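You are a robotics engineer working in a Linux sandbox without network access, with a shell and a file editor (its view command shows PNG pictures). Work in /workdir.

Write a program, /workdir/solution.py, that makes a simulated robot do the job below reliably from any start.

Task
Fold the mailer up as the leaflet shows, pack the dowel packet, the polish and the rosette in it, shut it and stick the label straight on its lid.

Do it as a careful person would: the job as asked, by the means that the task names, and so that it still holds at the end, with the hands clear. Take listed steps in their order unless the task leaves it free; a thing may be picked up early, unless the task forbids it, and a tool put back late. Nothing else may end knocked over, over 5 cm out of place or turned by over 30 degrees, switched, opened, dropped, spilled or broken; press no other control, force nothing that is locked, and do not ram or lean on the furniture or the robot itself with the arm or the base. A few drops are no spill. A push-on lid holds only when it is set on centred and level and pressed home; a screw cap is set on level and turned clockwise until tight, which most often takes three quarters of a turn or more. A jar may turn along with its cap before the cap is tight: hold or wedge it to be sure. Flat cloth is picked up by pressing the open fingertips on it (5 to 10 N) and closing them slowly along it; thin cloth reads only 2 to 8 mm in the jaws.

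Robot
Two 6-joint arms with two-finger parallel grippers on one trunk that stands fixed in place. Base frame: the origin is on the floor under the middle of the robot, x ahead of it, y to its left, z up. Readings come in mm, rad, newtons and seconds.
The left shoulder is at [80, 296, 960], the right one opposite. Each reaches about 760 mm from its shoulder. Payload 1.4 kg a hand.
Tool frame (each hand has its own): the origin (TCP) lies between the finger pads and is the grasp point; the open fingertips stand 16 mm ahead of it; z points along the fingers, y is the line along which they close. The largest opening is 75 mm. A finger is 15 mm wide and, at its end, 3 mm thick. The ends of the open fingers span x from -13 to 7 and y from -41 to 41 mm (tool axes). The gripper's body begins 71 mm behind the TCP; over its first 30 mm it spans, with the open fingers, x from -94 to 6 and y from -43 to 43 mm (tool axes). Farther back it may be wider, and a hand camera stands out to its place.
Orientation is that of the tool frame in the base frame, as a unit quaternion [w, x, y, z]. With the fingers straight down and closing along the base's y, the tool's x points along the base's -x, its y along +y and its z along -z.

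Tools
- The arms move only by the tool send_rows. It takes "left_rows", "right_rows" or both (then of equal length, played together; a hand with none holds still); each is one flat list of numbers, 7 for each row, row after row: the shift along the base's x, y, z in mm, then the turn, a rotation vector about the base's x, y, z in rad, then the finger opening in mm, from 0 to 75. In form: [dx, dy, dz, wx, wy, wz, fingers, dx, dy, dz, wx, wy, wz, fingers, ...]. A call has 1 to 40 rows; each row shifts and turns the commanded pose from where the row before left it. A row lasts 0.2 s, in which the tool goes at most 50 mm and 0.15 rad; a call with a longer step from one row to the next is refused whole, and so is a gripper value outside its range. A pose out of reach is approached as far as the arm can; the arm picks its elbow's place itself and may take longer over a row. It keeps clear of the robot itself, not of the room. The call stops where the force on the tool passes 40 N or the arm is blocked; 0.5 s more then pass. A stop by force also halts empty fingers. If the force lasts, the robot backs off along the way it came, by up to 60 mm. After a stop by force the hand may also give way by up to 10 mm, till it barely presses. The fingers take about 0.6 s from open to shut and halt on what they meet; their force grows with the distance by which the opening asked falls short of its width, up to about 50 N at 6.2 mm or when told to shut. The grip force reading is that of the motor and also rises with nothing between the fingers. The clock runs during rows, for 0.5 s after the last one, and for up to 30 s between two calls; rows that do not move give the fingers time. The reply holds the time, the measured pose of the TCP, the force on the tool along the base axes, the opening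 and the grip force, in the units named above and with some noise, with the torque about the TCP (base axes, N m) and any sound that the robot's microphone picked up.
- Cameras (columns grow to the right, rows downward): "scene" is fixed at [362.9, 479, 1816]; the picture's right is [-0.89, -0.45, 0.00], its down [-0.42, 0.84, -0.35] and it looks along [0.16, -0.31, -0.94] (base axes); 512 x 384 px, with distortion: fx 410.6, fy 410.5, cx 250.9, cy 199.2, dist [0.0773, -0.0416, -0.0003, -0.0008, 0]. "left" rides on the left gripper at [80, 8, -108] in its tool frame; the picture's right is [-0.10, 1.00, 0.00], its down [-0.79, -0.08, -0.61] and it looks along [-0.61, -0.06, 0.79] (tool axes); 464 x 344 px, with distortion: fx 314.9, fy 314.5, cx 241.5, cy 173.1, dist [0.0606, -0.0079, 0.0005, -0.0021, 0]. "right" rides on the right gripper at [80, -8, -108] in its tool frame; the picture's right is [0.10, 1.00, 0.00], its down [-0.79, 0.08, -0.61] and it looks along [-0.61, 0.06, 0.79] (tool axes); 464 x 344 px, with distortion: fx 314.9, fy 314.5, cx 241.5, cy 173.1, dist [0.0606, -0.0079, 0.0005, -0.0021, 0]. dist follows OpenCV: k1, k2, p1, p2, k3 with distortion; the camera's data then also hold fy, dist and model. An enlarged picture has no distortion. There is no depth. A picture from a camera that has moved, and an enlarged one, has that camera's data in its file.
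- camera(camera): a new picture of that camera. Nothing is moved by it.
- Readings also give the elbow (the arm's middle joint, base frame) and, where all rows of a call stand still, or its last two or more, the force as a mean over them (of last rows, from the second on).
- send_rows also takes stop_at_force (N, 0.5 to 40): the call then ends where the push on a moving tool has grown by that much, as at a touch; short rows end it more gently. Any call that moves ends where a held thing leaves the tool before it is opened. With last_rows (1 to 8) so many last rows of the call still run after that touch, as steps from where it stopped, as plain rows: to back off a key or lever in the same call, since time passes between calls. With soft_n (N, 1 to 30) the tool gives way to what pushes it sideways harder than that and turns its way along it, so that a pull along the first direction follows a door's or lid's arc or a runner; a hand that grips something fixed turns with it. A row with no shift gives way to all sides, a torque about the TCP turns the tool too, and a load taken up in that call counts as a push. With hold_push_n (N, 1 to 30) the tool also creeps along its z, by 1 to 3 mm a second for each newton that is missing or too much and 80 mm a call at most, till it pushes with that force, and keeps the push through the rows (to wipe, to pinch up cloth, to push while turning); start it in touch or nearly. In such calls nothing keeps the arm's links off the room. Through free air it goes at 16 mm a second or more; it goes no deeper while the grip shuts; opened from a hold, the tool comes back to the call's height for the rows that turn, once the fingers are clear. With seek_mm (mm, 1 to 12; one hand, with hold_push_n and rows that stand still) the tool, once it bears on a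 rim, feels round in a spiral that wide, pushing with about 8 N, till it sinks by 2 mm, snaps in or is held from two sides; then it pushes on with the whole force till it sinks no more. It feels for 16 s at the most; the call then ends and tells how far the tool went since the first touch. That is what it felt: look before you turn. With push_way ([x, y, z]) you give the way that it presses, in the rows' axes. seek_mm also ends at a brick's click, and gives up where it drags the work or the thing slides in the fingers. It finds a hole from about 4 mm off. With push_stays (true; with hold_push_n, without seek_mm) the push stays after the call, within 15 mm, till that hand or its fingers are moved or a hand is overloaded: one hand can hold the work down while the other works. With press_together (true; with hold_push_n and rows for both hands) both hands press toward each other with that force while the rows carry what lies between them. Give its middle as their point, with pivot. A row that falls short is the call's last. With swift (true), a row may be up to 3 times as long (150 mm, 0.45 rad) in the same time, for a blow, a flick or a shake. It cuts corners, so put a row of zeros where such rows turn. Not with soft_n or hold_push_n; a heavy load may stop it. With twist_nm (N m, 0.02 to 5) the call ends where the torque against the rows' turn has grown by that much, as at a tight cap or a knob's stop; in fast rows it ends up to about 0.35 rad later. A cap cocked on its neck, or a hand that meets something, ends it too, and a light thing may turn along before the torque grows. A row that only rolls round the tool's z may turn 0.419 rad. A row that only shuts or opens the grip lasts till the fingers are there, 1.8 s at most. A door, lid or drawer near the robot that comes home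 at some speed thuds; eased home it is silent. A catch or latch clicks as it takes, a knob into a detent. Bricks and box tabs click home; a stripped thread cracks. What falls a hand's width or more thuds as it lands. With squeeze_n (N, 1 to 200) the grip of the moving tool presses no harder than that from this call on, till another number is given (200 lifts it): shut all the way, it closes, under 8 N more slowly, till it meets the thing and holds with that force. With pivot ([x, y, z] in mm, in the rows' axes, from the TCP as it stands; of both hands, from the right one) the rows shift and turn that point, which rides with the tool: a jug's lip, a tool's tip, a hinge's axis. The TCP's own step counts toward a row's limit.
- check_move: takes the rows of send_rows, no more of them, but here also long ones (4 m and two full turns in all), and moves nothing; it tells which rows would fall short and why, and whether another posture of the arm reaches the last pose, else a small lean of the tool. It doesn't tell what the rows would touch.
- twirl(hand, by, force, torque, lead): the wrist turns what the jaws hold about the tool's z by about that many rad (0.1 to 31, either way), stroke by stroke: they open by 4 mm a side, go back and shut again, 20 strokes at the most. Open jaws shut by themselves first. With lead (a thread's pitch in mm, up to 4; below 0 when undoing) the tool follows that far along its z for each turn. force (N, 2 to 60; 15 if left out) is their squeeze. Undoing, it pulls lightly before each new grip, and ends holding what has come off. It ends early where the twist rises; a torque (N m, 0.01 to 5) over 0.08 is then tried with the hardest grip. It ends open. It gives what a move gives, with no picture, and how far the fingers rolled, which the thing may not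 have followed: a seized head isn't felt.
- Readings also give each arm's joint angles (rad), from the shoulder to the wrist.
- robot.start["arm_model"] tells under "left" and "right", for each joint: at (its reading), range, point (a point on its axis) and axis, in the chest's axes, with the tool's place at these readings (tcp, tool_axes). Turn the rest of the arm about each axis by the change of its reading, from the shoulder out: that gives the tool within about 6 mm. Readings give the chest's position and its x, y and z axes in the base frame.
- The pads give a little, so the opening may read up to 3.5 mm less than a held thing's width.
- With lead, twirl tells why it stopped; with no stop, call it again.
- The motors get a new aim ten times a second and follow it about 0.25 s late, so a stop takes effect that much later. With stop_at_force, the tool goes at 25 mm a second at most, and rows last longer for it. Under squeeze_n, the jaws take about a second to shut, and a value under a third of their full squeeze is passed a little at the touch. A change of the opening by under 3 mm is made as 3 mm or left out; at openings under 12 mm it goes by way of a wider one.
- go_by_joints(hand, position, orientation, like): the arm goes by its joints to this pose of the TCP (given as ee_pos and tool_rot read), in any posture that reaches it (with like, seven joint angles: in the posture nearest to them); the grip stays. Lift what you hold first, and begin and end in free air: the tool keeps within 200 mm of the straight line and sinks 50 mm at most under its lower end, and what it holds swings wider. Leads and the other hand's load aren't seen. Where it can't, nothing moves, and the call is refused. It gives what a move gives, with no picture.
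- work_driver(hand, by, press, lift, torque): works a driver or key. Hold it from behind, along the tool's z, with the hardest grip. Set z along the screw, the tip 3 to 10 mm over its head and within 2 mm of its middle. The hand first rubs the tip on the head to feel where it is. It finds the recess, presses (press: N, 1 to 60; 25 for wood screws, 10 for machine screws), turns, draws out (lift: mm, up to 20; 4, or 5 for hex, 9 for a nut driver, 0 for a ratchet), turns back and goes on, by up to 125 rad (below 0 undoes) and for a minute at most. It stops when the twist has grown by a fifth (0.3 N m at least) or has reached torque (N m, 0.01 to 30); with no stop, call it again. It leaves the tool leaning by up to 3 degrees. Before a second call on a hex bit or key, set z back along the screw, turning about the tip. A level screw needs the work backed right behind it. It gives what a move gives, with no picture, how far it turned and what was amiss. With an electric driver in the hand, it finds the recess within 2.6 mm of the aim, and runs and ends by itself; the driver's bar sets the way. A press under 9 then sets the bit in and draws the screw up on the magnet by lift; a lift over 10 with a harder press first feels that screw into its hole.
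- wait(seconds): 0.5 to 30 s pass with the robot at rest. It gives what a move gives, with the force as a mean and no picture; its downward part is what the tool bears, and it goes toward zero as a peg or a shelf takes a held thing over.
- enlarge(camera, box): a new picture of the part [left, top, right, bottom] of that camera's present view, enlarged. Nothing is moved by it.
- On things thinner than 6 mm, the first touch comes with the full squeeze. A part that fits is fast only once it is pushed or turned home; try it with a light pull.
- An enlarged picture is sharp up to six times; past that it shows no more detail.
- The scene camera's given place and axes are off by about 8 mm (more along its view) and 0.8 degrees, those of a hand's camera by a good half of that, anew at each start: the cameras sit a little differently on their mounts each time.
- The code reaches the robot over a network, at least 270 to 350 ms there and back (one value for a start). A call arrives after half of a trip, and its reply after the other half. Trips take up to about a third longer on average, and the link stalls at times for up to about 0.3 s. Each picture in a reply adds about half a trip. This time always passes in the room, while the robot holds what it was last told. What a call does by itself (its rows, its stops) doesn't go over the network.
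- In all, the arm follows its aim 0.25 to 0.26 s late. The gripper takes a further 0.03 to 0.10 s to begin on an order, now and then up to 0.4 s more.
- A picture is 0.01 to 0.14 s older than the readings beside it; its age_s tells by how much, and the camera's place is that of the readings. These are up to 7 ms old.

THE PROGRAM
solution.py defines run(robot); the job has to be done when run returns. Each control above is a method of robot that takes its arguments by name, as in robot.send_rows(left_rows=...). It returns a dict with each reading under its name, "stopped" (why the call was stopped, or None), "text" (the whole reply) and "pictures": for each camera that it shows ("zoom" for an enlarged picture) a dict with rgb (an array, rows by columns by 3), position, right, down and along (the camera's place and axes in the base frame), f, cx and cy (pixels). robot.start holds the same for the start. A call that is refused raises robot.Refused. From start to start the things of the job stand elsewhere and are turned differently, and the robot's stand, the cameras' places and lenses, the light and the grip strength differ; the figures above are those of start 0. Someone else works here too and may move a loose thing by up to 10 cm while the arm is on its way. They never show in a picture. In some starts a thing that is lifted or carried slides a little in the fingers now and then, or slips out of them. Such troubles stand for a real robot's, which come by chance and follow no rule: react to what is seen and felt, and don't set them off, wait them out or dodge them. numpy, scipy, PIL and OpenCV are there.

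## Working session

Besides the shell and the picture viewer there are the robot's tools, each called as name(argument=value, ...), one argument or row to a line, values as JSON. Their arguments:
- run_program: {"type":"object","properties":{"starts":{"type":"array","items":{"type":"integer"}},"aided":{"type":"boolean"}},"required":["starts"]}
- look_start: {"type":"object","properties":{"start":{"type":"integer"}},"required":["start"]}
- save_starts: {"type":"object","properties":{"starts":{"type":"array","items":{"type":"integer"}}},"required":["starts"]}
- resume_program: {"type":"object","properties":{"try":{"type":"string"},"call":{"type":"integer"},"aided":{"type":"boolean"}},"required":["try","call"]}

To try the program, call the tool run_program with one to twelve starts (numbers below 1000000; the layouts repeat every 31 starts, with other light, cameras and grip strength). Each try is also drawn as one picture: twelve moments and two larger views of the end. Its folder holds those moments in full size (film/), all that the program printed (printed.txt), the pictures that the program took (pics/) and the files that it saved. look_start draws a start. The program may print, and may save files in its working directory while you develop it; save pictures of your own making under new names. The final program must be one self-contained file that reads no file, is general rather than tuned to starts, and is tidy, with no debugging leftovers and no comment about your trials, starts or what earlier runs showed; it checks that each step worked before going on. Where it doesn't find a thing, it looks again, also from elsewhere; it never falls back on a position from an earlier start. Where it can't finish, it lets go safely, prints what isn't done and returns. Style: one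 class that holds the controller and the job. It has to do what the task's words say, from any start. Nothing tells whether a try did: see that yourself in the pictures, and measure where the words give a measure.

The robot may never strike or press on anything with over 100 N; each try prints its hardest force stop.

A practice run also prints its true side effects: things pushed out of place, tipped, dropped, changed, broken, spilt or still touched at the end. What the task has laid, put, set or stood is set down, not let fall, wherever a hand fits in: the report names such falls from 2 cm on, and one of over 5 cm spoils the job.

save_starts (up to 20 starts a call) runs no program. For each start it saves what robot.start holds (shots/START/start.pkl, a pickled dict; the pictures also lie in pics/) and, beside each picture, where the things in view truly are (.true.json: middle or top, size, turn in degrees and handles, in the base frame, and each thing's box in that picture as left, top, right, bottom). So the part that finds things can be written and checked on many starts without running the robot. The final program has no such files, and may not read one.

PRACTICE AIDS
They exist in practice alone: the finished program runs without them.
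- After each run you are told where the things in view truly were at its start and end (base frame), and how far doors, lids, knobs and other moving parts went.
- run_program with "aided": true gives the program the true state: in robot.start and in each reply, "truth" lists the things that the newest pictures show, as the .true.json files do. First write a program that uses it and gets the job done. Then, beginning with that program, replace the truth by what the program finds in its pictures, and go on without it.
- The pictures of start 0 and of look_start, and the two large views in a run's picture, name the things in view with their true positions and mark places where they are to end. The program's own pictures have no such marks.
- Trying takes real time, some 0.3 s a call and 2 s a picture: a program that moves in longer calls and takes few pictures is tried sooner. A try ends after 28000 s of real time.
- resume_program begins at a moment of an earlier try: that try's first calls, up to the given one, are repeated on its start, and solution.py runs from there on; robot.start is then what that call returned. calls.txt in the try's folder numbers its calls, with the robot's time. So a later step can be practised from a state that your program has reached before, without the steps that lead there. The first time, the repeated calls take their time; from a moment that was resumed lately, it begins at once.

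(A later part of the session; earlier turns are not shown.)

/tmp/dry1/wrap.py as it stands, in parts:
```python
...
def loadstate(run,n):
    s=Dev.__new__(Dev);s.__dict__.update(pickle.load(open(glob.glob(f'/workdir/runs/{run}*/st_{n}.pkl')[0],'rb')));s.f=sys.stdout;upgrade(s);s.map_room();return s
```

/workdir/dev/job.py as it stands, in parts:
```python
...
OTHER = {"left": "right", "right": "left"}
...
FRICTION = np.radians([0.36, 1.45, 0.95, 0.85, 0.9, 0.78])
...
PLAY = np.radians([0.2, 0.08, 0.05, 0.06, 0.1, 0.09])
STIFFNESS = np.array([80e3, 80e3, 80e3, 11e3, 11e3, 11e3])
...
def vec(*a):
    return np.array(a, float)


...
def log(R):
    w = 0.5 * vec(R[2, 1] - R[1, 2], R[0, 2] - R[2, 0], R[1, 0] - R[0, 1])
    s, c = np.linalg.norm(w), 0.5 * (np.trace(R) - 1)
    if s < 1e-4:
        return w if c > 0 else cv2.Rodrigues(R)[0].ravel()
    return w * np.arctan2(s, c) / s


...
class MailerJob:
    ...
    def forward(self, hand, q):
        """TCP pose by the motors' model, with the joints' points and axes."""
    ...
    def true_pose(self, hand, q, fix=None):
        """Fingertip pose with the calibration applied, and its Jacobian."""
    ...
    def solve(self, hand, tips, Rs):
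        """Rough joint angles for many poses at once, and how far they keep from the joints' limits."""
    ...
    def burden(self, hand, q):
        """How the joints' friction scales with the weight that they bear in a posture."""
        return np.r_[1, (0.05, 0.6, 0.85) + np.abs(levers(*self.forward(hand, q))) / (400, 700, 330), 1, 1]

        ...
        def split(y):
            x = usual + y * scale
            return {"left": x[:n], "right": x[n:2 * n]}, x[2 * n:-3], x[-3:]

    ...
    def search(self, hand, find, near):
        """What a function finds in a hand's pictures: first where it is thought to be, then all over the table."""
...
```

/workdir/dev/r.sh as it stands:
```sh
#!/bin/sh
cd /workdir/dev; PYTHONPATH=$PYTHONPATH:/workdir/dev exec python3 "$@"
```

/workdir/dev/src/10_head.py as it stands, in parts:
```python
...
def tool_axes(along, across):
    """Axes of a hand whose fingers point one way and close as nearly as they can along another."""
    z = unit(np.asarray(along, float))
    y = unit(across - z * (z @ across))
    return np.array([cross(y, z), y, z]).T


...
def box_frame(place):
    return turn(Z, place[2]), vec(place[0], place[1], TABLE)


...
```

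```bash
cd /workdir/dev; cat src/20_arm.py | sed -n 95,290p
```

```text
        z, y = along * np.cos(a[4]) + side * np.sin(a[4]), side * np.cos(a[4]) - along * np.sin(a[4])
        y = y * np.cos(a[5]) + cross(y, z) * np.sin(a[5])
        local = HAND[:, :3] + c["hand"] + np.multiply.outer(opening, HAND[:, 3])[..., None] * Y / 2
        links = [points[i] + u * (points[i + 1] - points[i]) + off * cross(along, side) for i, u, off, _ in ARM]
        centres = np.concatenate([points[3][..., None, :] + local @ np.stack([cross(y, z), y, z], -2),
                                  np.stack(links, -2)], -2)
        return (centres - MIDDLE) @ exp(fix[9:12]).T + MIDDLE + fix[6:9]

    def inverse(self, hand, tip, R, q=None):
        """Joint angles for a true fingertip pose."""
        weight = vec(1, 1, 1, 120, 120, 120)
        low, high = self.chain[hand]["range"].T + [[0.03], [-0.03]]
        low[2] += 0.25
        q = np.clip(self.solve(hand, tip, R)[0] if q is None else q, low, high)
        for _ in range(30):
            p1, R1, J = self.true_pose(hand, q)
            e = np.r_[tip - p1, log(R @ R1.T)] * weight
            if np.linalg.norm(e) < 0.05:
                break
            J = J * weight[:, None]
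            step = np.linalg.solve(J.T @ J + 10 * np.eye(6), J.T @ e)
            q = np.clip(q + step * min(1.0, 0.4 / np.abs(step).max()), low, high)
        if np.linalg.norm(e) > 5:
            raise Failure(f"the {hand} hand cannot reach {np.round(tip)}")
        return q

    def joints(self, hand):
        """The motors' angles, steadied with the reading of the TCP."""
        q = np.array(self.now[hand + "_joint angles"], float)[JOINTS]
        p, _, points, axes = self.forward(hand, q)
        J = cross(axes, p - points).T
        return q + J.T @ np.linalg.solve(J @ J.T + 200 ** 2 * np.eye(3), self.now[hand + "_ee_pos"] - p)

    def links(self, hand):
        return self.joints(hand) - PLAY * self.way[hand]

    def pose(self, hand):
        return self.true_pose(hand, self.links(hand))[:2]

    def goal(self, hand):
        return self.true_pose(hand, self.aim[hand])[:2]

    def width(self, hand):
        return self.now[hand + "_gripper_width"]

    # ---------------------------------------------------------------- motion

    def call(self, name, **args):
        try:
            reply = getattr(self.robot, name)(**args)
        except self.robot.Refused as refusal:
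            self.aim = {hand: self.links(hand) for hand in SIDES}
            raise Failure(f"the robot refused a call ({refusal})") from None
        if "left_ee_pos" in reply:
            self.now = reply
            self.clicks += "click" in reply["text"]
        return reply

    def play(self, hand, plan, **options):
        """Send a list of (commanded joint angles, opening); tells whether the hand got to its end."""
        for first in range(0, len(plan), 40):
            commands, openings = zip((self.command[hand], None), *plan[first:first + 40])
            poses = [self.forward(hand, command)[:2] for command in commands]
            rows = [float(value) for (p0, R0), (p1, R1), opening in zip(poses, poses[1:], openings[1:])
                    for value in (*(p1 - p0), *log(R1 @ R0.T), opening)]
            reply = self.call("send_rows", **{hand + "_rows": rows}, **options)
            self.command[hand], self.grip[hand] = commands[-1], openings[-1]
            if reply["stopped"]:
                # A stop makes both arms slack, so one that was pressing has to press again.
                other = OTHER[hand]
                command, aim = self.command[other], self.aim[other]
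                self.resync(hand)
                self.resync(other)
                if np.abs(command - aim).max() > 0.07:
                    self.aim[other] = aim
                    self.play(other, [(q, self.grip[other]) for q in np.linspace(self.command[other], command, 10)[1:]])
                return False
            if short := re.search(r"out of reach.*?row (\d+).*?short by ([\d.]+) mm", reply["text"]):
                row = int(short[1])
                share = min(float(short[2]) / (np.linalg.norm(poses[row][0] - poses[row - 1][0]) + 0.1), 1)
                self.resync(hand)
                self.command[hand] = commands[row] + (commands[row - 1] - commands[row]) * share
                return False
        return True

    def resync(self, hand):
        self.command[hand], self.aim[hand] = self.joints(hand), self.links(hand)
        self.doubt[hand][:6, :6] += np.diag((4 * DOUBT[:6]) ** 2)

    def burden(self, hand, q):
        """How the joints' friction scales with the weight that they bear in a posture."""
        return np.r_[1, (0.05, 0.6, 0.85) + np.abs(levers(*self.forward(hand, q))) / (400, 700, 330), 1, 1]

    def track(self, hand, path):
        """Commands that take the joints along (angles, opening, force), ahead of their friction, and ease out."""
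        plan, last, at = [], self.command[hand], self.links(hand)
        lead = np.clip((last - at) / (self.friction[hand] * self.burden(hand, at) + PLAY), -1, 1)
        for q, grip, force in path:
            friction, moves = self.friction[hand] * self.burden(hand, q), np.abs(q - at) > DEADBAND
            self.way[hand] = np.where(moves, np.sign(q - at), self.way[hand])
            lead, at = np.where(moves, self.way[hand], lead), np.where(moves, q, at)
            steps = [at + lead * (friction + PLAY)]
            if force is not None:
                J = self.true_pose(hand, q)[2][:3]
                give = J.T @ force / STIFFNESS
                give += np.where(np.abs(q - self.aim[hand]) > 4e-4, lead, np.tanh(give / 0.005)) * (friction + PLAY)
                steps = [q + give * MOST_LAG / max(np.linalg.norm(J @ give), MOST_LAG)]
            if not plan and np.abs(steps[0] - q + self.aim[hand] - last).max() > 0.01:
                steps.insert(0, steps[0] - q + self.aim[hand])
            for step in steps:
                (p0, R0), (p1, R1) = self.forward(hand, last)[:2], self.forward(hand, step)[:2]
                n = int(max(np.linalg.norm(p1 - p0) / 46, np.linalg.norm(log(R1 @ R0.T)) / 0.135)) + 1
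                plan += [(last + (step - last) * (i + 1) / n, grip) for i in range(n)]
                last = step
            self.aim[hand] = q
        before = plan[-2][0] if len(plan) > 1 else self.command[hand]
        return plan[:-1] + [(before + share * (last - before), plan[-1][1]) for share in (0.55, 0.85, 1, 1)]

    def learn_friction(self, hand, before, most=np.inf):
        """After a move through free air, the joints' lags show their friction and where the command truly stands.

        If the hand ends more than so many mm off its goal, it is the command that is in doubt."""
        if np.linalg.norm(self.pose(hand)[0] - self.goal(hand)[0]) > most:
            self.doubt[hand][:6, :6] += np.diag((10 * DOUBT[:6]) ** 2)
        q, way = self.joints(hand), self.way[hand]
        burden, inverse = way * self.burden(hand, q), np.linalg.inv(self.true_pose(hand, q)[2])
        surplus = self.command[hand] - q - burden * self.friction[hand]
        k = (np.abs(q - before) > 0.002) | (way * surplus > 0)
        H, P = np.c_[inverse, np.diag(burden)][k], self.doubt[hand] + np.diag(DRIFT ** 2)
        noise = inverse[k] * (DOUBT[:6] / 3) ** 2 @ inverse[k].T + 0.0025 ** 2 * np.eye(k.sum())
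        gain = P @ H.T @ np.linalg.inv(H @ P @ H.T + noise)
        change = gain @ surplus[k]
        self.command[hand], self.doubt[hand] = self.command[hand] - inverse @ change[:6], P - gain @ H @ P
        self.friction[hand] = np.clip(self.friction[hand] + change[6:], 0.4 * FRICTION, 2 * FRICTION)

    def trace(self, hand, stops, step):
        """Joint path along straight lines through stops of (tip, axes, opening, force); None keeps a value."""
        q, grip, path = self.aim[hand], self.grip[hand], []
        p0, R0 = self.goal(hand)
        for stop in stops:
            p1, R1, opening, force = (*stop, None, None, None)[:4]
            p1, R1 = p0 if p1 is None else p1, R0 if R1 is None else R1
            start, grip = grip, grip if opening is None else float(opening)
            spin = log(R1 @ R0.T)
            n = int(max(np.linalg.norm(p1 - p0) / step, np.linalg.norm(spin) / min(0.12, step / 100),
                        abs(grip - start) / (2 * step))) + 1
            for u in (np.arange(n) + 1) / n:
                q = self.inverse(hand, p0 + (p1 - p0) * u, exp(spin * u) @ R0, q)
                path.append((q, start + (grip - start) * u, force))
            p0, R0 = p1, R1
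        return path

    def move(self, hand, *stops, step=15.0, exact=None, rest=0, **options):
        """Go through some stops; tells whether nothing stopped the hand."""
        before, error, plan = self.joints(hand), self.error(hand), self.track(hand, self.trace(hand, stops, step))
        free = self.play(hand, plan + plan[-1:] * (1 if exact else rest), **options)
        return free and (not exact or self.error(hand) < error + 11 and self.settle(hand, before, exact))

    def error(self, hand):
        (p, R), (goal, axes) = self.pose(hand), self.goal(hand)
        return np.linalg.norm(np.r_[p - goal, 50 * log(R @ axes.T)])

    def settle(self, hand, before, exact):
        """Correct a move till the tips are within so many mm of their goal; if they are held up, take that back."""
        friction, doubt, shift = self.friction[hand], self.doubt[hand].copy(), 0
        for again in (True, True, True, False):
            command = self.command[hand]
            self.learn_friction(hand, before)
            before, shift = self.joints(hand), shift + command - self.command[hand]
            if self.error(hand) < (exact if again else exact + 3):
                return True
            if not again:
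                self.friction[hand], self.doubt[hand], self.command[hand] = friction, doubt, self.command[hand] + shift
            if not self.play(hand, self.track(hand, [(self.aim[hand], self.grip[hand], None)])):
                break
        self.note("NOT SETTLED", hand, self.error(hand))
        return False

    def map_room(self, without=None):
        """Work out how far each place over the table is from all that stands on it, but for the mailer."""
        groups = [thing["points"] for name, thing in self.things.items() if name != without]
        index = np.round((np.concatenate([self.clutter, self.feeder, *groups]) - GRID[0, 0]) / (2 * CELL)).astype(int)
        free = np.ones((*GRID[::2, ::2].shape[:2], 64), bool)
        free[tuple(index[((index >= 0) & (index < free.shape)).all(1)].T)] = free[-1, -1, -1] = False
        self.room = 2 * CELL * distance_transform_edt(free).astype(np.float32) - 2

    def clearance(self, points):
        """How far points are from the robot's stand and from the things on the table."""
        x, y, z = np.moveaxis(points, -1, 0)
        plate = np.hypot(np.maximum(x - 182, 0), np.maximum(z - 865, 0))
        feet = np.hypot(np.maximum(np.hypot(x - 60, np.abs(y) - 300) - 76, 0), np.maximum(z - 985, 0))
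        index = np.moveaxis(points - GRID[0, 0], -1, 0) / (2 * CELL)
        return np.min([plate, feet, map_coordinates(self.room, index, order=1, mode="nearest")], 0)

    def gaps(self, balls, card=None, place=None, other=None, touch=0.0):
        """Each ball's distance from the table, the card, the robot's body, the other things and the other arm."""
```

```bash
cd /workdir/dev; cat l.sh; ./l.sh 094 0 3000 230 | tail -50; cat wrap.py
```

```text
#!/bin/sh
# usage: l.sh RUN FROM TO
for f in /workdir/runs/$1*; do
awk -F'[][]' -v a=${2:-0} -v b=${3:-99999} '$2>=a && $2<=b || $2==""' $f/log.txt | sed 's/[rl][bf]e=[0-9]* //g; s/fw=\(89\|90\) //g; s/[lr][wi][tw]=[0-9]* //g; s/[lr]ow=\(89\|90\) //g; s/rerr //; s/, /,/g' | cut -c1-${4:-200}
done
[66] rubbed l tipM [63.5,3.5,6.0] err [4.9,3.5,-0.5] 1.3 F [-0.9,1.2,0.0] g 60.0
[67] rubbed l tipM [55.6,2.2,3.0] err [8.9,-0.8,-3.4] 1.9 F [3.2,-2.5,3.5] g 60.0
[69] slid l tipM [57.6,4.0,3.5] err [2.4,4.0,0.5] 1.0 F [0.1,1.9,1.0] g 60.0
[70] slid l tipM [58.3,-0.9,3.7] err [3.1,-0.9,0.7] 0.7 F [-0.4,-3.5,1.5] g 60.0
[71] slid l tipM [57.5,-2.7,4.2] err [2.3,-2.8,1.1] 0.8 F [-2.5,-0.2,1.8] g 60.0
[72] slid l tipM [56.8,-4.6,3.3] err [1.6,-4.6,0.2] 1.3 F [2.5,-0.2,1.7] g 60.0
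[73] slid l tipM [55.0,-0.4,4.4] err [-0.2,-0.4,1.3] 0.3 F [-3.1,2.7,3.0] g 60.0
[77] match 1 85.9 604.1 []
[77] seen [462.3,232.2,18.9]  | true l=0 (([455.0,242.0,743.0],19.0),([456.0,238.0,742.0],19.0)) 0.3
[77] MARK relocated t 231.5
[77] fold lift the front wall -11.8
[77] plan left (8.75,<function MailerJob.notch_way at 0x7f8692794680>,0.45,-16) -11.8 [-12.0,-25.2,5.3] [0.8,0.1,-0.5] [-0.5,0.1,-0.8] 0.0 12.3
[80] refine right [-0.5,-0.4,-0.2] 83.3 92
[82] STOPPED stopped in row 9 (right hand): the arm was blocked; the commanded pose is now the measured one
[83] FAILURE the right hand cannot hold the mailer down ['fold_once','carry_out','take_hold']
[86] match 1 85.2 602.6 []
[86] seen [462.0,231.8,18.8]  | true l=0 (([454.0,242.0,743.0],19.0),([456.0,238.0,742.0],19.0)) 0.4
[86] fold lift the front wall -11.6
[86] plan left (8.75,<function MailerJob.notch_way at 0x7f8692794680>,0.45,-16) -11.6 [-12.0,-25.2,5.3] [0.8,0.1,-0.5] [-0.5,0.1,-0.8] 0.0 12.4
[89] refine right [-0.4,-0.3,-0.3] 85.7 95
[91] STOPPED stopped in row 8 (right hand): the arm was blocked; the commanded pose is now the measured one
[92] FAILURE the right hand cannot hold the mailer down ['fold_once','carry_out','take_hold']
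[95] match 1 85.4 604.4 []
[95] seen [461.8,231.2,18.7]  | true l=0 (([454.0,241.0,743.0],19.0),([455.0,237.0,742.0],19.0)) 0.3
[95] fold lift the front wall -14.3
[96] best 278.8 6 120
[96] target [461.8,231.2,18.7] None
[96] MARK relocated t 300.1
[96] fold lift the front wall -9.6
[96] plan left (9.5,<function MailerJob.notch_way at 0x7f8692794680>,0.3,-16) -9.6 [-12.0,-25.2,5.3] [0.8,0.1,-0.5] [-0.5,0.1,-0.8] 0.0 12.4
[99] refine right [-0.6,-0.6,-0.8] 85.7 94
[101] STOPPED stopped in row 9 (right hand): the arm was blocked; the commanded pose is now the measured one
[102] FAILURE the right hand cannot hold the mailer down ['fold_once','carry_out','take_hold']
[105] match 1 86.0 606.8 []
[105] seen [461.8,231.1,18.7]  | true l=0 (([454.0,241.0,743.0],19.0),([455.0,237.0,742.0],19.0)) 0.4
[105] fold lift the front wall -9.0
[105] Traceback (most recent call last):
  File "/workdir/dev/wrap.py",line 82,in go_on
    s.persist(step);s.mark('STEP '+name)
    ~~~~~~~~~^^^^^^
  File "/workdir/dev/job.py",line 2635,in persist
    if not step():
           ~~~~^^
  File "/workdir/dev/job.py",line 2488,in fold_once
    self.begin(name)
    ~~~~~~~~~~^^^^^^
  File "/workdir/dev/wrap.py",line 88,in begin
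                                          ^^^^^^^^^^^^^^^^^^^^^^^^^^^^^^^^^
TimeoutError: tries lift the front wall

import pickle,json,sys,os,time,traceback,glob,subprocess
from job import *
del run
def fmt(x):
    if isinstance(x,(np.ndarray,float,np.floating)): return np.round(x,1).tolist()
    return x
LOC={'mailer':(0,0),'mailer back wall':(0,78.2),'mailer front wall':(0,-77.8),'mailer lid':(0,154.4)}
for s_,n_ in((1,'right'),(-1,'left')):
    for k_,v_ in{'back ear':(112,76.7),'front ear':(112.2,-76.6),'inner wall':(178.8,0),'outer wall':(120,0),'wall top':(149.8,0),'lid wing':(101,155.4)}.items():LOC[f'mailer {n_} {k_}']=(s_*v_[0],v_[1])
def truepose(T):
    T=[t for t in T if t['name'] in LOC and t['centre'][2]<743]
    a=np.array([complex(*LOC[t['name']]) for t in T]);b=np.array([complex(*t['centre'][:2]) for t in T])
    z=((b-b.mean())*np.conj(a-a.mean())).sum();z/=abs(z);o=b.mean()-z*a.mean();return vec(o.real,o.imag,np.degrees(np.angle(z)))
STD={'time','chest position','chest axes'}|{h+'_'+k for h in SIDES for k in('ee_pos','tool_rot','wrist_force','moment','gripper_width','grip_force','joint angles','elbow')}
def short(n): return ''.join(w[0] for w in n.split())
def pname(t): return t['name'][7:].replace('lid wing','wing').replace('lid tuck','tuck').replace('tuck flap','tuck')
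def upgrade(s):
    for k,v in dict(away=['right','left'],corrected={h:0*Z for h in SIDES},best=dict(s.angles),tries=Counter(),clicks=0,packed={},carried={}).items(): s.__dict__.setdefault(k,v)
class Dev(MailerJob):
    def __init__(s,robot,resume=None):
        f=open('log.txt','w')
        if resume:
            s.__dict__.update(pickle.load(open(glob.glob(f'/workdir/runs/{resume[0]}*/st_{resume[1]}.pkl')[0],'rb')));s.robot=robot
            if s.feeder is None: s.feeder=np.zeros((0,3))
            s.map_room();upgrade(s)
            if 'friction' not in s.__dict__: s.friction={h:FRICTION.copy() for h in SIDES};s.doubt={h:np.diag(DOUBT**2) for h in SIDES}
        else:
            s.n=0;s.truth={};s.fresh=[];super().__init__(robot);s.upd(robot.start)
        s.f=f;s.keep=True
    def upd(s,r):
        if r.get('truth'): s.fresh=[t['name'] for t in r['truth']]
        for t in r.get('truth') or []: s.truth[t['name']]=t
    def say(s,*a): print(f'[{s.n}]',*map(fmt,a),file=s.f,flush=True)
    note=say
    def mark(s,name=''):
        pickle.dump({k:v for k,v in s.__dict__.items() if k not in('robot','f','room')},open(f'st_{s.n}.pkl','wb'));s.say('MARK',name,'t',s.now['time'])
    def call(s,name,**k):
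        if s.now['time']>getattr(s,'cap',1e9): raise TimeoutError('cap')
        before={h:s.joints(h) for h in SIDES};r=super().call(name,**k);s.n+=1;s.upd(r)
        if name=='send_rows' and getattr(s,'verbose',0):
            for h in SIDES:
                if h+'_rows' in k:
                    D=lambda a:' '.join(f'{v:5.2f}' for v in np.degrees(a));q=s.joints(h);M,o=box_frame(s.place)
                    s.say(h[0],len(k[h+'_rows'])//7,'dq',D(q-before[h]),'| lag',D(s.command[h]-q),'| e',D(s.aim[h]-s.links(h)),'| w',D(s.friction[h]),(s.pose(h)[0]-s.goal(h)[0])@M)
        if r.get('stopped'): s.say('STOPPED',r['stopped'])
        for l in r['text'].split('\n'):
            if name=='send_rows' and l.split(':')[0] not in STD and 'joints allow' not in l and 'mean force' not in l and 'stops so far' not in l and 'stopped in' not in l: s.say('TEXT',l[:300])
        return r
    def force(s,h): return np.array(s.now[h+"_wrist_force"],float)
    def look(s,hand=None,box=None):
        pic=super().look(hand,box)
        if s.keep:
            name=f"p{s.n:04d}{(hand or 's')[0]}"
            cv2.imwrite(name+'.png',pic['rgb'][:,:,::-1])
            d={k:v for k,v in pic.items() if k not in('rgb','warmth','light','hidden')}
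            d.update(hidden=cv2.imencode('.png',pic['hidden'])[1],truth={n:s.truth[n] for n in s.fresh},place=s.place,angles=dict(s.angles),poses={h:(*s.pose(h),s.width(h),s.links(h)) for h in SIDES})
            pickle.dump(d,open(name+'.pic','wb'))
        return pic
    def tang(s):
        return ' '.join(short(pname(t))+'='+str(int(t['now'])) for t in s.truth.values() if t.get('now') and t['name'] in s.fresh)
    def take_truth(s):
        for t in s.truth.values():
            if 'now' in t and pname(t) in s.angles and t['name'] in s.fresh: s.angles[pname(t)]=float(t['now'])
    def st(s,h,tag=''):
        p,R=s.pose(h);g,G=s.goal(h);M,o=box_frame(s.place)
        s.say(tag,h[0],'tipM',(p-o)@M,'err',(p-g)@M,'rerr',np.degrees(np.linalg.norm(log(R@G.T))),'F',s.force(h)@M,'g',s.width(h))
    def tq(s,h,tag=''):
        q=s.joints(h);p,R,pts,ax=s.forward(h,q);J=np.vstack([cross(ax,p-pts).T/1000,ax.T]);t=-J.T@np.r_[s.force(h),s.now[h+'_moment']];lag=s.command[h]-q
        s.say(tag,h[0],'lag',np.degrees(lag),'tq',np.round(t,2).tolist(),'K',(t/lag).round().tolist(),'F',s.force(h))
    def W(s,p,R=None,g=None,F=None):
        M,o=box_frame(s.place)
        return (None if p is None else o+M@vec(*p),None if R is None else M@R,g,None if F is None else M@vec(*F))
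    def snap(s,name='',p=(0,0,20),w=420):
        pic=s.zoom(s.W(p)[0],w);t=s.truth.get('mailer inside');s.say(name,s.tang(),'| in',t and (t.get('top'),t['yaw']));return pic
    def closeup(s,h):
        if getattr(s,'peeking',1): s.look(h,(170,110,310,215))
    def where(s,e): return [f.name for f in traceback.extract_tb(e.__traceback__)][1:]
    def go_on(s,first,last=99,cap=1e9,most=9):
        s.cap=s.now['time']+cap;s.most=most
        try:
            for name,step in list(s.steps().items())[first:last]:
                s.persist(step);s.mark('STEP '+name)
            s.park(*SIDES)
        except Exception: s.say(traceback.format_exc())
    def begin(s,name):
        super().begin(name)
        if name in getattr(s,'stop_before',()): raise TimeoutError('stop before '+name)
        if s.tries[name]>getattr(s,'most',9): raise TimeoutError('tries '+name)
        s.watching=name in getattr(s,'watched',())
    def watch(s):
        if getattr(s,'watching',0): s.peek('')
    def peek(s,tag='peek'):
        if getattr(s,'peeking',1): s.snap(tag,w=520,p=(0,30,30))
    def check(s,*outcomes):
        t=time.process_time();s.inspect(*outcomes);s.say('seen',s.place,' '.join(f'{short(n)}={a:.0f}' for n,a in s.angles.items() if abs(a)>.5),'| true',s.tang(),s.tplace(),round(time.process_time()-t,1))
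    def tplace(s):
        t=s.truth.get('mailer inside');m=s.truth.get('mailer');return t and (t.get('top') or t.get('centre'),t['yaw']),m and (m['centre'],m['yaw'])
def loadpic(f):
    d=pickle.load(open(f[:-4]+'.pic','rb'));d['rgb']=cv2.imread(f[:-4]+'.png')[:,:,::-1].copy();d['hidden']=cv2.imdecode(d['hidden'],0)
    rgb=cv2.GaussianBlur(d['rgb'].astype(np.float32),(0,0),.7);d['warmth']=1.25*rgb[...,0]-rgb[...,2];d['light']=100*np.log(rgb.mean(2)+20)
    return d
def loadstate(run,n):
    s=Dev.__new__(Dev);s.__dict__.update(pickle.load(open(glob.glob(f'/workdir/runs/{run}*/st_{n}.pkl')[0],'rb')));s.f=sys.stdout;upgrade(s);s.map_room();return s
```

```bash
cd /workdir/runs; ls -d 094* 091*; ls 094*/ | head -30; grep -n -A3 '^8[12]\b' 094*/calls.txt | cut -c1-900 | head -20; grep -c "was blocked" 091*/log.txt
```

```text
091_start0
091_start1
091_start11
091_start13
091_start14
091_start2
091_start3
091_start5
091_start6
091_start8
091_start9
094_start3
calls.txt
film
film.png
log.txt
p0057s.pic
p0057s.png
p0059l.pic
p0059l.png
p0068l.pic
p0068l.png
p0077s.pic
p0077s.png
p0080r.pic
p0080r.png
p0086s.pic
p0086s.png
p0089r.pic
p0089r.png
p0095s.pic
p0095s.png
p0096s.pic
p0096s.png
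p0099r.pic
p0099r.png
p0105s.pic
p0105s.png
pics
printed.txt
solution.py
st_77.pkl
81:81 248.9 s send_rows
82:82 252.0 s send_rows
83-83 254.6 s send_rows
84-84 263.5 s send_rows
85-85 265.9 s send_rows
091_start0/log.txt:4
091_start1/log.txt:1
091_start11/log.txt:0
091_start13/log.txt:4
091_start14/log.txt:4
091_start2/log.txt:1
091_start3/log.txt:4
091_start5/log.txt:4
091_start6/log.txt:2
091_start8/log.txt:4
091_start9/log.txt:4
```

```bash
cd /workdir/dev; cat > /tmp/x.py <<'E'
from wrap import *
import re,ast
rows=[]
for d in sorted(glob.glob('/workdir/runs/091_*'))+glob.glob('/workdir/runs/094*'):
    sts=sorted(glob.glob(d+'/st_*.pkl'))
    if not sts: continue
    b=loadstate(os.path.basename(d),sts[0].split('_')[-1][:-4])
    L=open(d+'/log.txt').read().split('\n');place=None
    for i,l in enumerate(L):
        m=re.search(r'\] seen (\[.*?\])',l)
        if m: place=np.array(ast.literal_eval(m[1]))
        m=re.search(r'\] plan (left|right) \(.*\) (-?[\d.]+) (\[.*?\]) (\[.*?\]) (\[.*?\]) ([\d.]+) ([\d.]+)',l)
        if m and float(m[7])>0 and place is not None:
            h=OTHER[m[1]];tip,z,y=(np.array(ast.literal_eval(m[k])) for k in(3,4,5));F=float(m[7])
            nxt=' '.join(L[i+1:i+5]);blocked='was blocked' in nxt and 'cannot hold' in nxt
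            row=re.search(r'stopped in row (\d+)',nxt)
            M,o=box_frame(place);R=M@tool_axes(z,y);q,sl=b.solve(h,o+M@tip,R)
            p,R1,J=b.true_pose(h,q);give=J[:3].T@(-F*Z)/STIFFNESS;give+=np.tanh(give/.005)*(FRICTION*b.burden(h,q)+PLAY)
            p0,R0=b.forward(h,q)[:2];p1,R1=b.forward(h,q+give)[:2]
            rows.append((np.linalg.norm(p1-p0),blocked,os.path.basename(d),h[0],F,np.degrees(np.linalg.norm(log(R1@R0.T))),np.degrees(give),np.degrees(q),row and row[1],'outside' in nxt))
for r in sorted(rows,key=lambda r:r[0]):
    if r[0]>95: print(f'{r[0]:.0f}',r[1],r[2],r[3],r[4],f'turn {r[5]:.0f}',r[6].round(0),r[7].round(0),r[8],r[9])
E
./r.sh /tmp/x.py | awk '!s[$1 $2 $3]++'
```

```text
98 False 091_start2 r 18.8 turn 12 [ 0.  8.  4. -3. -7.  2.] [ 67.  62.  61.  49. 102. -42.] None False
99 False 091_start11 r 15.0 turn 18 [ 0.  5.  3.  9.  5. -1.] [ 38.  31. 132. -17.  66. -12.] None False
103 False 091_start11 l 22.0 turn 17 [  0.   8.   4.  -4. -15.  -2.] [ 61.  53.  89.  45. 119. -99.] None False
109 False 091_start11 r 15.0 turn 18 [ 0.  6.  4.  7. -7.  3.] [ 61.  45. 104.   6. 105. -52.] None False
110 False 091_start11 r 15.0 turn 18 [ 0.  6.  4.  7. -7.  3.] [ 61.  45. 104.   6. 105. -52.] None False
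114 False 091_start2 r 15.0 turn 20 [0. 6. 4. 8. 7. 1.] [ 44.  42. 108.   1.  52. -71.] None False
121 False 091_start1 r 15.0 turn 20 [0. 7. 4. 8. 5. 0.] [ 61.  49.  91.  12.  66. -32.] None False
122 False 091_start1 r 15.0 turn 20 [0. 7. 4. 8. 4. 0.] [ 61.  49.  92.  11.  67. -30.] None False
123 False 091_start1 r 15.0 turn 20 [0. 7. 4. 8. 4. 0.] [ 61.  49.  92.  11.  67. -29.] None False
127 False 091_start2 r 17.1 turn 23 [0. 7. 4. 9. 7. 2.] [ 47.  40. 110.   5.  57. -97.] None False
131 False 091_start1 r 15.0 turn 18 [  0.   8.   4.   4. -10.   3.] [ 68.  85.  25.  49. 139.  26.] None False
135 False 091_start6 r 15.0 turn 19 [  0.   8.   4.   5. -10.   3.] [ 59.  77.  42.  34. 134.  16.] None False
140 False 091_start13 r 15.0 turn 20 [  0.   8.   4.   6. -11.   3.] [ 68.  71.  60.  19. 129. -65.] None False
141 False 091_start2 r 15.0 turn 22 [ 0.  8.  4.  9. -6.  3.] [ 60.  53.  86.   9. 100. -72.] None False
143 False 091_start2 r 16.1 turn 21 [ 0.  9.  5.  7.  2. -0.] [52. 68. 49. 32. 88. -6.] None False
154 True 094_start3 r 12.3 turn 22 [ 0.  7.  4. 11. -6.  3.] [ 64.  72.  67. -12. 119. -58.] 9 False
155 True 094_start3 r 12.4 turn 22 [ 0.  8.  4. 11. -6.  3.] [ 64.  72.  67. -12. 119. -58.] 9 False
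156 True 091_start3 r 15.0 turn 22 [  0.   8.   4.   8. -10.   4.] [ 68.  78.  50.   9. 133. -41.] 10 False
157 True 091_start3 r 15.0 turn 22 [  0.   8.   5.   8. -10.   4.] [ 68.  79.  50.   9. 133. -41.] 10 False
159 True 091_start1 r 17.0 turn 24 [0. 9. 5. 9. 1. 2.] [ 54.  70.  48.  37.  78. -51.] 10 True
160 True 091_start6 r 15.0 turn 23 [ 0.  8.  5. 10. -9.  4.] [ 57.  74.  61.  -0. 128. -46.] 9 False
163 True 091_start14 r 15.0 turn 23 [ 0.  9.  5.  9. -8.  3.] [ 64.  78.  40.  17. 129.  -8.] 10 True
164 True 091_start14 r 15.0 turn 23 [ 0.  9.  5.  9. -8.  3.] [ 64.  78.  40.  17. 129.  -8.] 10 True
168 True 091_start0 r 15.0 turn 24 [ 0.  9.  5. 10. -6.  3.] [ 70.  70.  54.  12. 113. -21.] 10 True
168 True 091_start13 r 16.7 turn 25 [ 0.  9.  5. 10.  1.  0.] [51. 69. 50. 25. 88. -7.] 10 True
169 True 091_start13 r 16.7 turn 25 [ 0.  9.  5. 10.  1.  0.] [51. 70. 48. 26. 88. -8.] 11 True
172 True 091_start9 r 16.1 turn 25 [ 0.  9.  5. 11. -8.  3.] [ 68.  71.  55.  17. 113. -46.] 10 False
174 True 091_start2 r 15.7 turn 25 [ 0.  9.  5. 10.  6. -0.] [ 45.  73.  46.  21.  61. -34.] 10 True
180 True 091_start8 r 16.1 turn 29 [ 0.  8.  5. 15. -2.  3.] [ 56.  50. 103. -19.  81. -80.] 10 False
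206 True 091_start0 r 15.0 turn 32 [ 0.  9.  5. 16.  2.  3.] [ 57.  64.  79. -16.  68. -82.] 11 False
223 True 091_start13 r 21.2 turn 34 [ 0. 11.  7. 15. -3.  0.] [54. 68. 55. 15. 98.  4.] 11 True
224 True 091_start5 r 15.0 turn 34 [ 0.  9.  5. 18.  1.  4.] [ 59.  68.  79. -28.  73. -87.] 11 False
225 True 091_start5 r 15.0 turn 34 [ 0.  9.  5. 18.  2.  4.] [ 59.  69.  78. -27.  72. -87.] 11 False
```

```bash
cd /workdir/dev; cat > /tmp/x.py <<'E'
from wrap import *
b=loadstate('094',77);h='right';M,o=box_frame(b.place)
R=M@tool_axes(vec(.8,.1,-.5),vec(-.5,.1,-.8));q,sl=b.solve(h,o+M@vec(-12,-25.2,5.3),R);F=12.3
p,R1,J=b.true_pose(h,q);J=J[:3];give=J.T@(-F*Z)/STIFFNESS;print(np.linalg.norm(J@give),np.degrees(b.friction[h]),np.degrees(FRICTION))
give+=np.tanh(give/.005)*(b.friction[h]*b.burden(h,q)+PLAY);print(np.linalg.norm(J@give))
give*=138/np.linalg.norm(J@give);print(np.linalg.norm(b.forward(h,q+give)[0]-b.forward(h,q)[0]),b.forward(h,q+give)[0]-b.forward(h,q)[0])
E
./r.sh /tmp/x.py; sed -n 1,94p src/20_arm.py; sed -n 290,380p src/20_arm.py
```

```text
122.96126755246347 [0.32308703 1.31062135 0.67592046 0.61308631 0.93312606 0.7242203 ] [0.36 1.45 0.95 0.85 0.9  0.78]
154.2494527422455
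133.6932826940057 [ -43.51722522  -57.26201559 -112.69962962]
class MailerJob:
    """The controller of both arms, and the job."""

    def __init__(self, robot):
        self.robot = robot
        self.now = robot.start
        self.lens = robot.start["pictures"]
        self.rng = np.random.default_rng(0)
        self.chain, self.mount, self.fix, self.apex = {}, {}, {}, {}
        self.aim, self.command, self.friction, self.doubt, self.way, self.grip = {}, {}, {}, {}, {}, {}
        self.scene_fix, self.corrected = np.zeros(6), {hand: 0 * Z for hand in SIDES}
        self.sightings, self.away = [], list(SIDES)
        self.place, self.angles = None, dict.fromkeys(NAMES[1:], 0.0)
        self.best, self.tries, self.clicks = dict(self.angles), Counter(), 0
        self.edge, self.end, self.clutter, self.things = 0.0, -1000.0, np.zeros((0, 3)), {}
        self.label, self.feeder, self.packed, self.carried = None, np.zeros((0, 3)), {}, {}
        self.map_room()
        for hand in SIDES:
            self.chain[hand] = self.read_chain(robot.start["arm_model"][hand])
            self.fix[hand] = np.zeros(len(ARM_ERRORS))
            self.chain[hand]["zero"] += self.chain[hand]["at"] - self.solve(hand, *self.true_pose(
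                hand, self.chain[hand]["at"])[:2])[0]
            self.fix[hand] = ARM_USUAL.copy()
            self.aim[hand], self.command[hand] = self.joints(hand), self.joints(hand)
            self.friction[hand], self.doubt[hand], self.way[hand] = FRICTION.copy(), np.diag(DOUBT ** 2), np.zeros(6)
            self.grip[hand] = 75.0
            p, R = self.forward(hand, self.aim[hand])[:2]
            self.mount[hand] = R.T @ (self.lens[hand]["position"] - p), R.T @ camera_axes(self.lens[hand])

    # ---------------------------------------------------------------- kinematics

    def read_chain(self, model):
        lift = vec(*self.now["chest position"]).round(-1)
        axes, points = unit(np.array(model["axis"], float)[JOINTS]), np.array(model["point"])[JOINTS] + lift
        u, _, vt = np.linalg.svd(np.array(model["tool_axes"], float).T)
        tcp, wrist = np.array(model["tcp"]) + lift, points[4] + axes[4] * dot(points[5] - points[4], axes[4])
        foot = vec(*points[0, :2], points[1, 2])
        return dict(at=np.array(model["at"])[JOINTS], range=np.array(model["range"])[JOINTS], point=points, axis=axes,
                    tcp=tcp, R=u @ vt, foot=foot, hand=(tcp - wrist) @ u @ vt + TIP, zero=np.zeros(6),
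                    sign=np.where([1, 0, 0, 0, 1, 1], -np.sign(axes[0, 2]), 1),
                    bones=np.linalg.norm(np.diff([foot, *points[1:4], wrist], axis=0), axis=1))

    def forward(self, hand, q):
        """TCP pose by the motors' model, with the joints' points and axes."""
        c = self.chain[hand]
        R, t, points, axes = np.eye(3), np.zeros(3), [], []
        for point, axis, angle in zip(c["point"], c["axis"], q - c["at"]):
            points.append(R @ point + t)
            axes.append(R @ axis)
            R = R @ exp(axis * angle)
            t = points[-1] - R @ point
        return R @ c["tcp"] + t, R @ c["R"], np.array(points), np.array(axes)

    def true_pose(self, hand, q, fix=None):
        """Fingertip pose with the calibration applied, and its Jacobian."""
        fix = self.fix[hand] if fix is None else fix
        p, R, points, axes = self.forward(hand, q + fix[:6])
        sag = fix[18:21] * levers(p, R, points, axes) / 100
        move = sag @ cross(axes[1:4], p - points[1:4]) + fix[21:25] @ unit(np.diff(points[:5], axis=0))
        tilt = exp(fix[9:12])
        R = tilt @ exp(sag @ axes[1:4]) @ R
        tip = tilt @ (p + move - MIDDLE) + MIDDLE + fix[6:9] + R @ TIP
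        return tip, R, np.vstack([cross(axes, p + R @ TIP - points).T, axes.T])

    def solve(self, hand, tips, Rs):
        """Rough joint angles for many poses at once, and how far they keep from the joints' limits."""
        c, fix = self.chain[hand], self.fix[hand]
        tilt, (offset, upper, fore, knuckle) = exp(fix[9:12]), c["bones"] + fix[21:25]
        Rs = tilt.T @ Rs
        w = (tips - MIDDLE - fix[6:9]) @ tilt + MIDDLE - Rs @ c["hand"] - c["foot"]
        out = unit(w * [1, 1, 0])
        side, z = cross(Z, out), Rs[..., 2]
        pitch = np.arctan2(dot(z, out), z[..., 2]) % (2 * np.pi)
        r, h = dot(w, out) - offset - knuckle * np.sin(pitch), w[..., 2] - knuckle * np.cos(pitch)
        bend = np.arccos(np.clip((r * r + h * h - upper ** 2 - fore ** 2) / (2 * upper * fore), -1, 1))
        lean = np.arctan2(r, h) - np.arctan2(fore * np.sin(bend), upper + fore * np.cos(bend))
        q = np.stack([-np.arctan2(out[..., 1], out[..., 0]), lean, bend, pitch - lean - bend,
                      np.arcsin(np.clip(dot(z, side), -1, 1)),
                      np.arctan2(-dot(Rs[..., 0], side), dot(Rs[..., 1], side))], -1)
        q = q * c["sign"] + c["zero"] - fix[:6]
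        low, high = c["range"].T
        return q, np.minimum(np.minimum(q - low, high - q).min(-1), bend - 0.3)

    def balls(self, hand, q, opening):
        """Centres of the balls that cover an arm, for many joint angles at once."""
        c, fix = self.chain[hand], self.fix[hand]
        a = np.moveaxis((q + fix[:6] - c["zero"]) * c["sign"], -1, 0)[..., None]
        out = X * np.cos(a[0]) - Y * np.sin(a[0])
        side = cross(Z, out)
        bones = c["bones"] + fix[21:25]
        points = [c["foot"] + bones[0] * out]
        for length, pitch in zip(bones[1:], np.cumsum(a[1:4], 0)):
            along = out * np.sin(pitch) + Z * np.cos(pitch)
            points.append(points[-1] + length * along)
        """Each ball's distance from the table, the card, the robot's body, the other things and the other arm."""
        gap = np.hypot(np.maximum(balls[..., 2] - TABLE, 0), np.maximum(self.edge - balls[..., 0], 0))
        if card is not None:
            M, origin = box_frame(place)
            gap = np.minimum(gap, card.query((balls - origin) @ M, distance_upper_bound=100)[0] - CARD / 2)
        gap += touch
        gap[..., :UPPER_ARM] = np.minimum(gap[..., :UPPER_ARM], self.clearance(balls[..., :UPPER_ARM, :]))
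        if other is not None:
            gap = np.minimum(gap, (cdist(balls.reshape(-1, 3), other) - RADII).min(1).reshape(gap.shape))
        return gap - RADII

    def surroundings(self, hand):
        other = self.balls(OTHER[hand], self.links(OTHER[hand]), self.width(OTHER[hand]))
        card = None if self.place is None else cKDTree(card_points(self.angles))
        return card, self.place, other

    def free_route(self, hand, goal, opening, load, wanted):
        """Postures that lead to a goal round whatever is in the way: two trees grow toward each other."""
        start, around = self.aim[hand], self.surroundings(hand)
        low, high = self.chain[hand]["range"].T + [[0.1], [-0.1]]
        low[2] += 0.45

        def spare(q):
            return self.gaps(self.balls(hand, q, opening), *around) - load * (np.arange(len(RADII)) < 2)

        def advance(a, b):
            q = line(a, b, 0.035)
            needs = [np.minimum(gap + 40 * np.abs(q - end).max(1)[:, None], margin) for end, gap in ends]
            blocked = (spare(q) < np.minimum(*needs)).any(1)
            return np.r_[[a], q][blocked.argmax() * 3 // 4] if blocked.any() else b

        def backed(q, scatter):
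            _, R, J = self.true_pose(hand, q)
            shift = self.rng.random(2) @ [Z, -R[:, 2]] + self.rng.normal(0, 0.25, 3)
            return q + scatter * np.clip(np.linalg.solve(J, np.r_[70 * shift, self.rng.normal(0, 0.06, 3)]), -0.6, 0.6)

        ends, trees = [(end, spare(end) - 1.5) for end in (start, goal)], ([[start]], [[goal]])
        for i in range(900):
            margin = np.interp(i, (100, 500), (wanted, 11))
            if i % 4 < 2:
                tree = trees[1 - i % 2]
                target = backed(tree[self.rng.integers(len(tree))][-1], min(i, 1))
            else:
                target = start + (goal - start) * self.rng.random() + self.rng.normal((0, -0.4, 0, 0.25, 0, 0), 0.3)
            target, halves = np.clip(target, low, high), []
            for tree in trees[::1 if i % 2 else -1]:
                route = min(tree, key=lambda route: np.abs(route[-1] - target).sum())
                halves.append(route + [advance(route[-1], target)])
                target = halves[-1][-1]
                if np.abs(target - route[-1]).max() > 0.02:
                    tree.append(halves[-1])
            if np.array_equal(halves[0][-1], halves[1][-1]):
                route, short = (halves[0] + halves[1][-2::-1])[::1 if i % 2 else -1], [start]
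                while len(route) > 1:
                    skip = next((n for n in range(len(route) - 1, 1, -1) if advance(route[0], route[n]) is route[n]), 1)
                    route = route[skip:]
                    short.append(route[0])
                return short
        raise Failure(f"the {hand} arm finds no free way")

    def travel(self, hand, goal, opening=None, load=0.0):
        """Go by the joints through free air; a load reaches that far round the fingertips."""
        opening = self.grip[hand] if opening is None else opening
        for margin in (25, 45, 60):
            route = self.free_route(hand, goal, opening, load, margin)
            self.away = [other for other in self.away if other != hand] + [hand]
            path = [(q, opening, None) for a, b in zip(route, route[1:]) for q in line(a, b, 0.075)]
            plan, before = self.track(hand, path), self.joints(hand)
            empty = self.width(hand) < self.grip[hand] + 3
            if self.play(hand, plan + plan[-1:], **dict(squeeze_n=200) if empty else {}):
                return self.learn_friction(hand, before, 25)
        raise Failure(f"the {hand} arm met something on its way")

    def go(self, hand, tip, R, opening=None, load=0.0):
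        self.travel(hand, self.inverse(hand, tip, R), opening, load)

    def park(self, *hands):
        """Take these hands aside, the one that moved last first."""
        for hand in [hand for hand in self.away[::-1] if hand in hands]:
            out = vec(0.45, -0.9 * SIDES[hand], 0)
            aside = self.chain[hand]["foot"] + 270 * out, turn(Z, heading(out)) @ DOWN
            try:
                self.go(hand, *aside)
            except Failure:
                tip, R = self.pose(hand)
                self.move(hand, (tip + 35 * (Z - R[:, 2]),), step=8)
                self.go(hand, *aside)
            self.away.remove(hand)
            self.fix[hand][6:9] -= self.corrected[hand]
            self.corrected[hand] = 0 * Z
```

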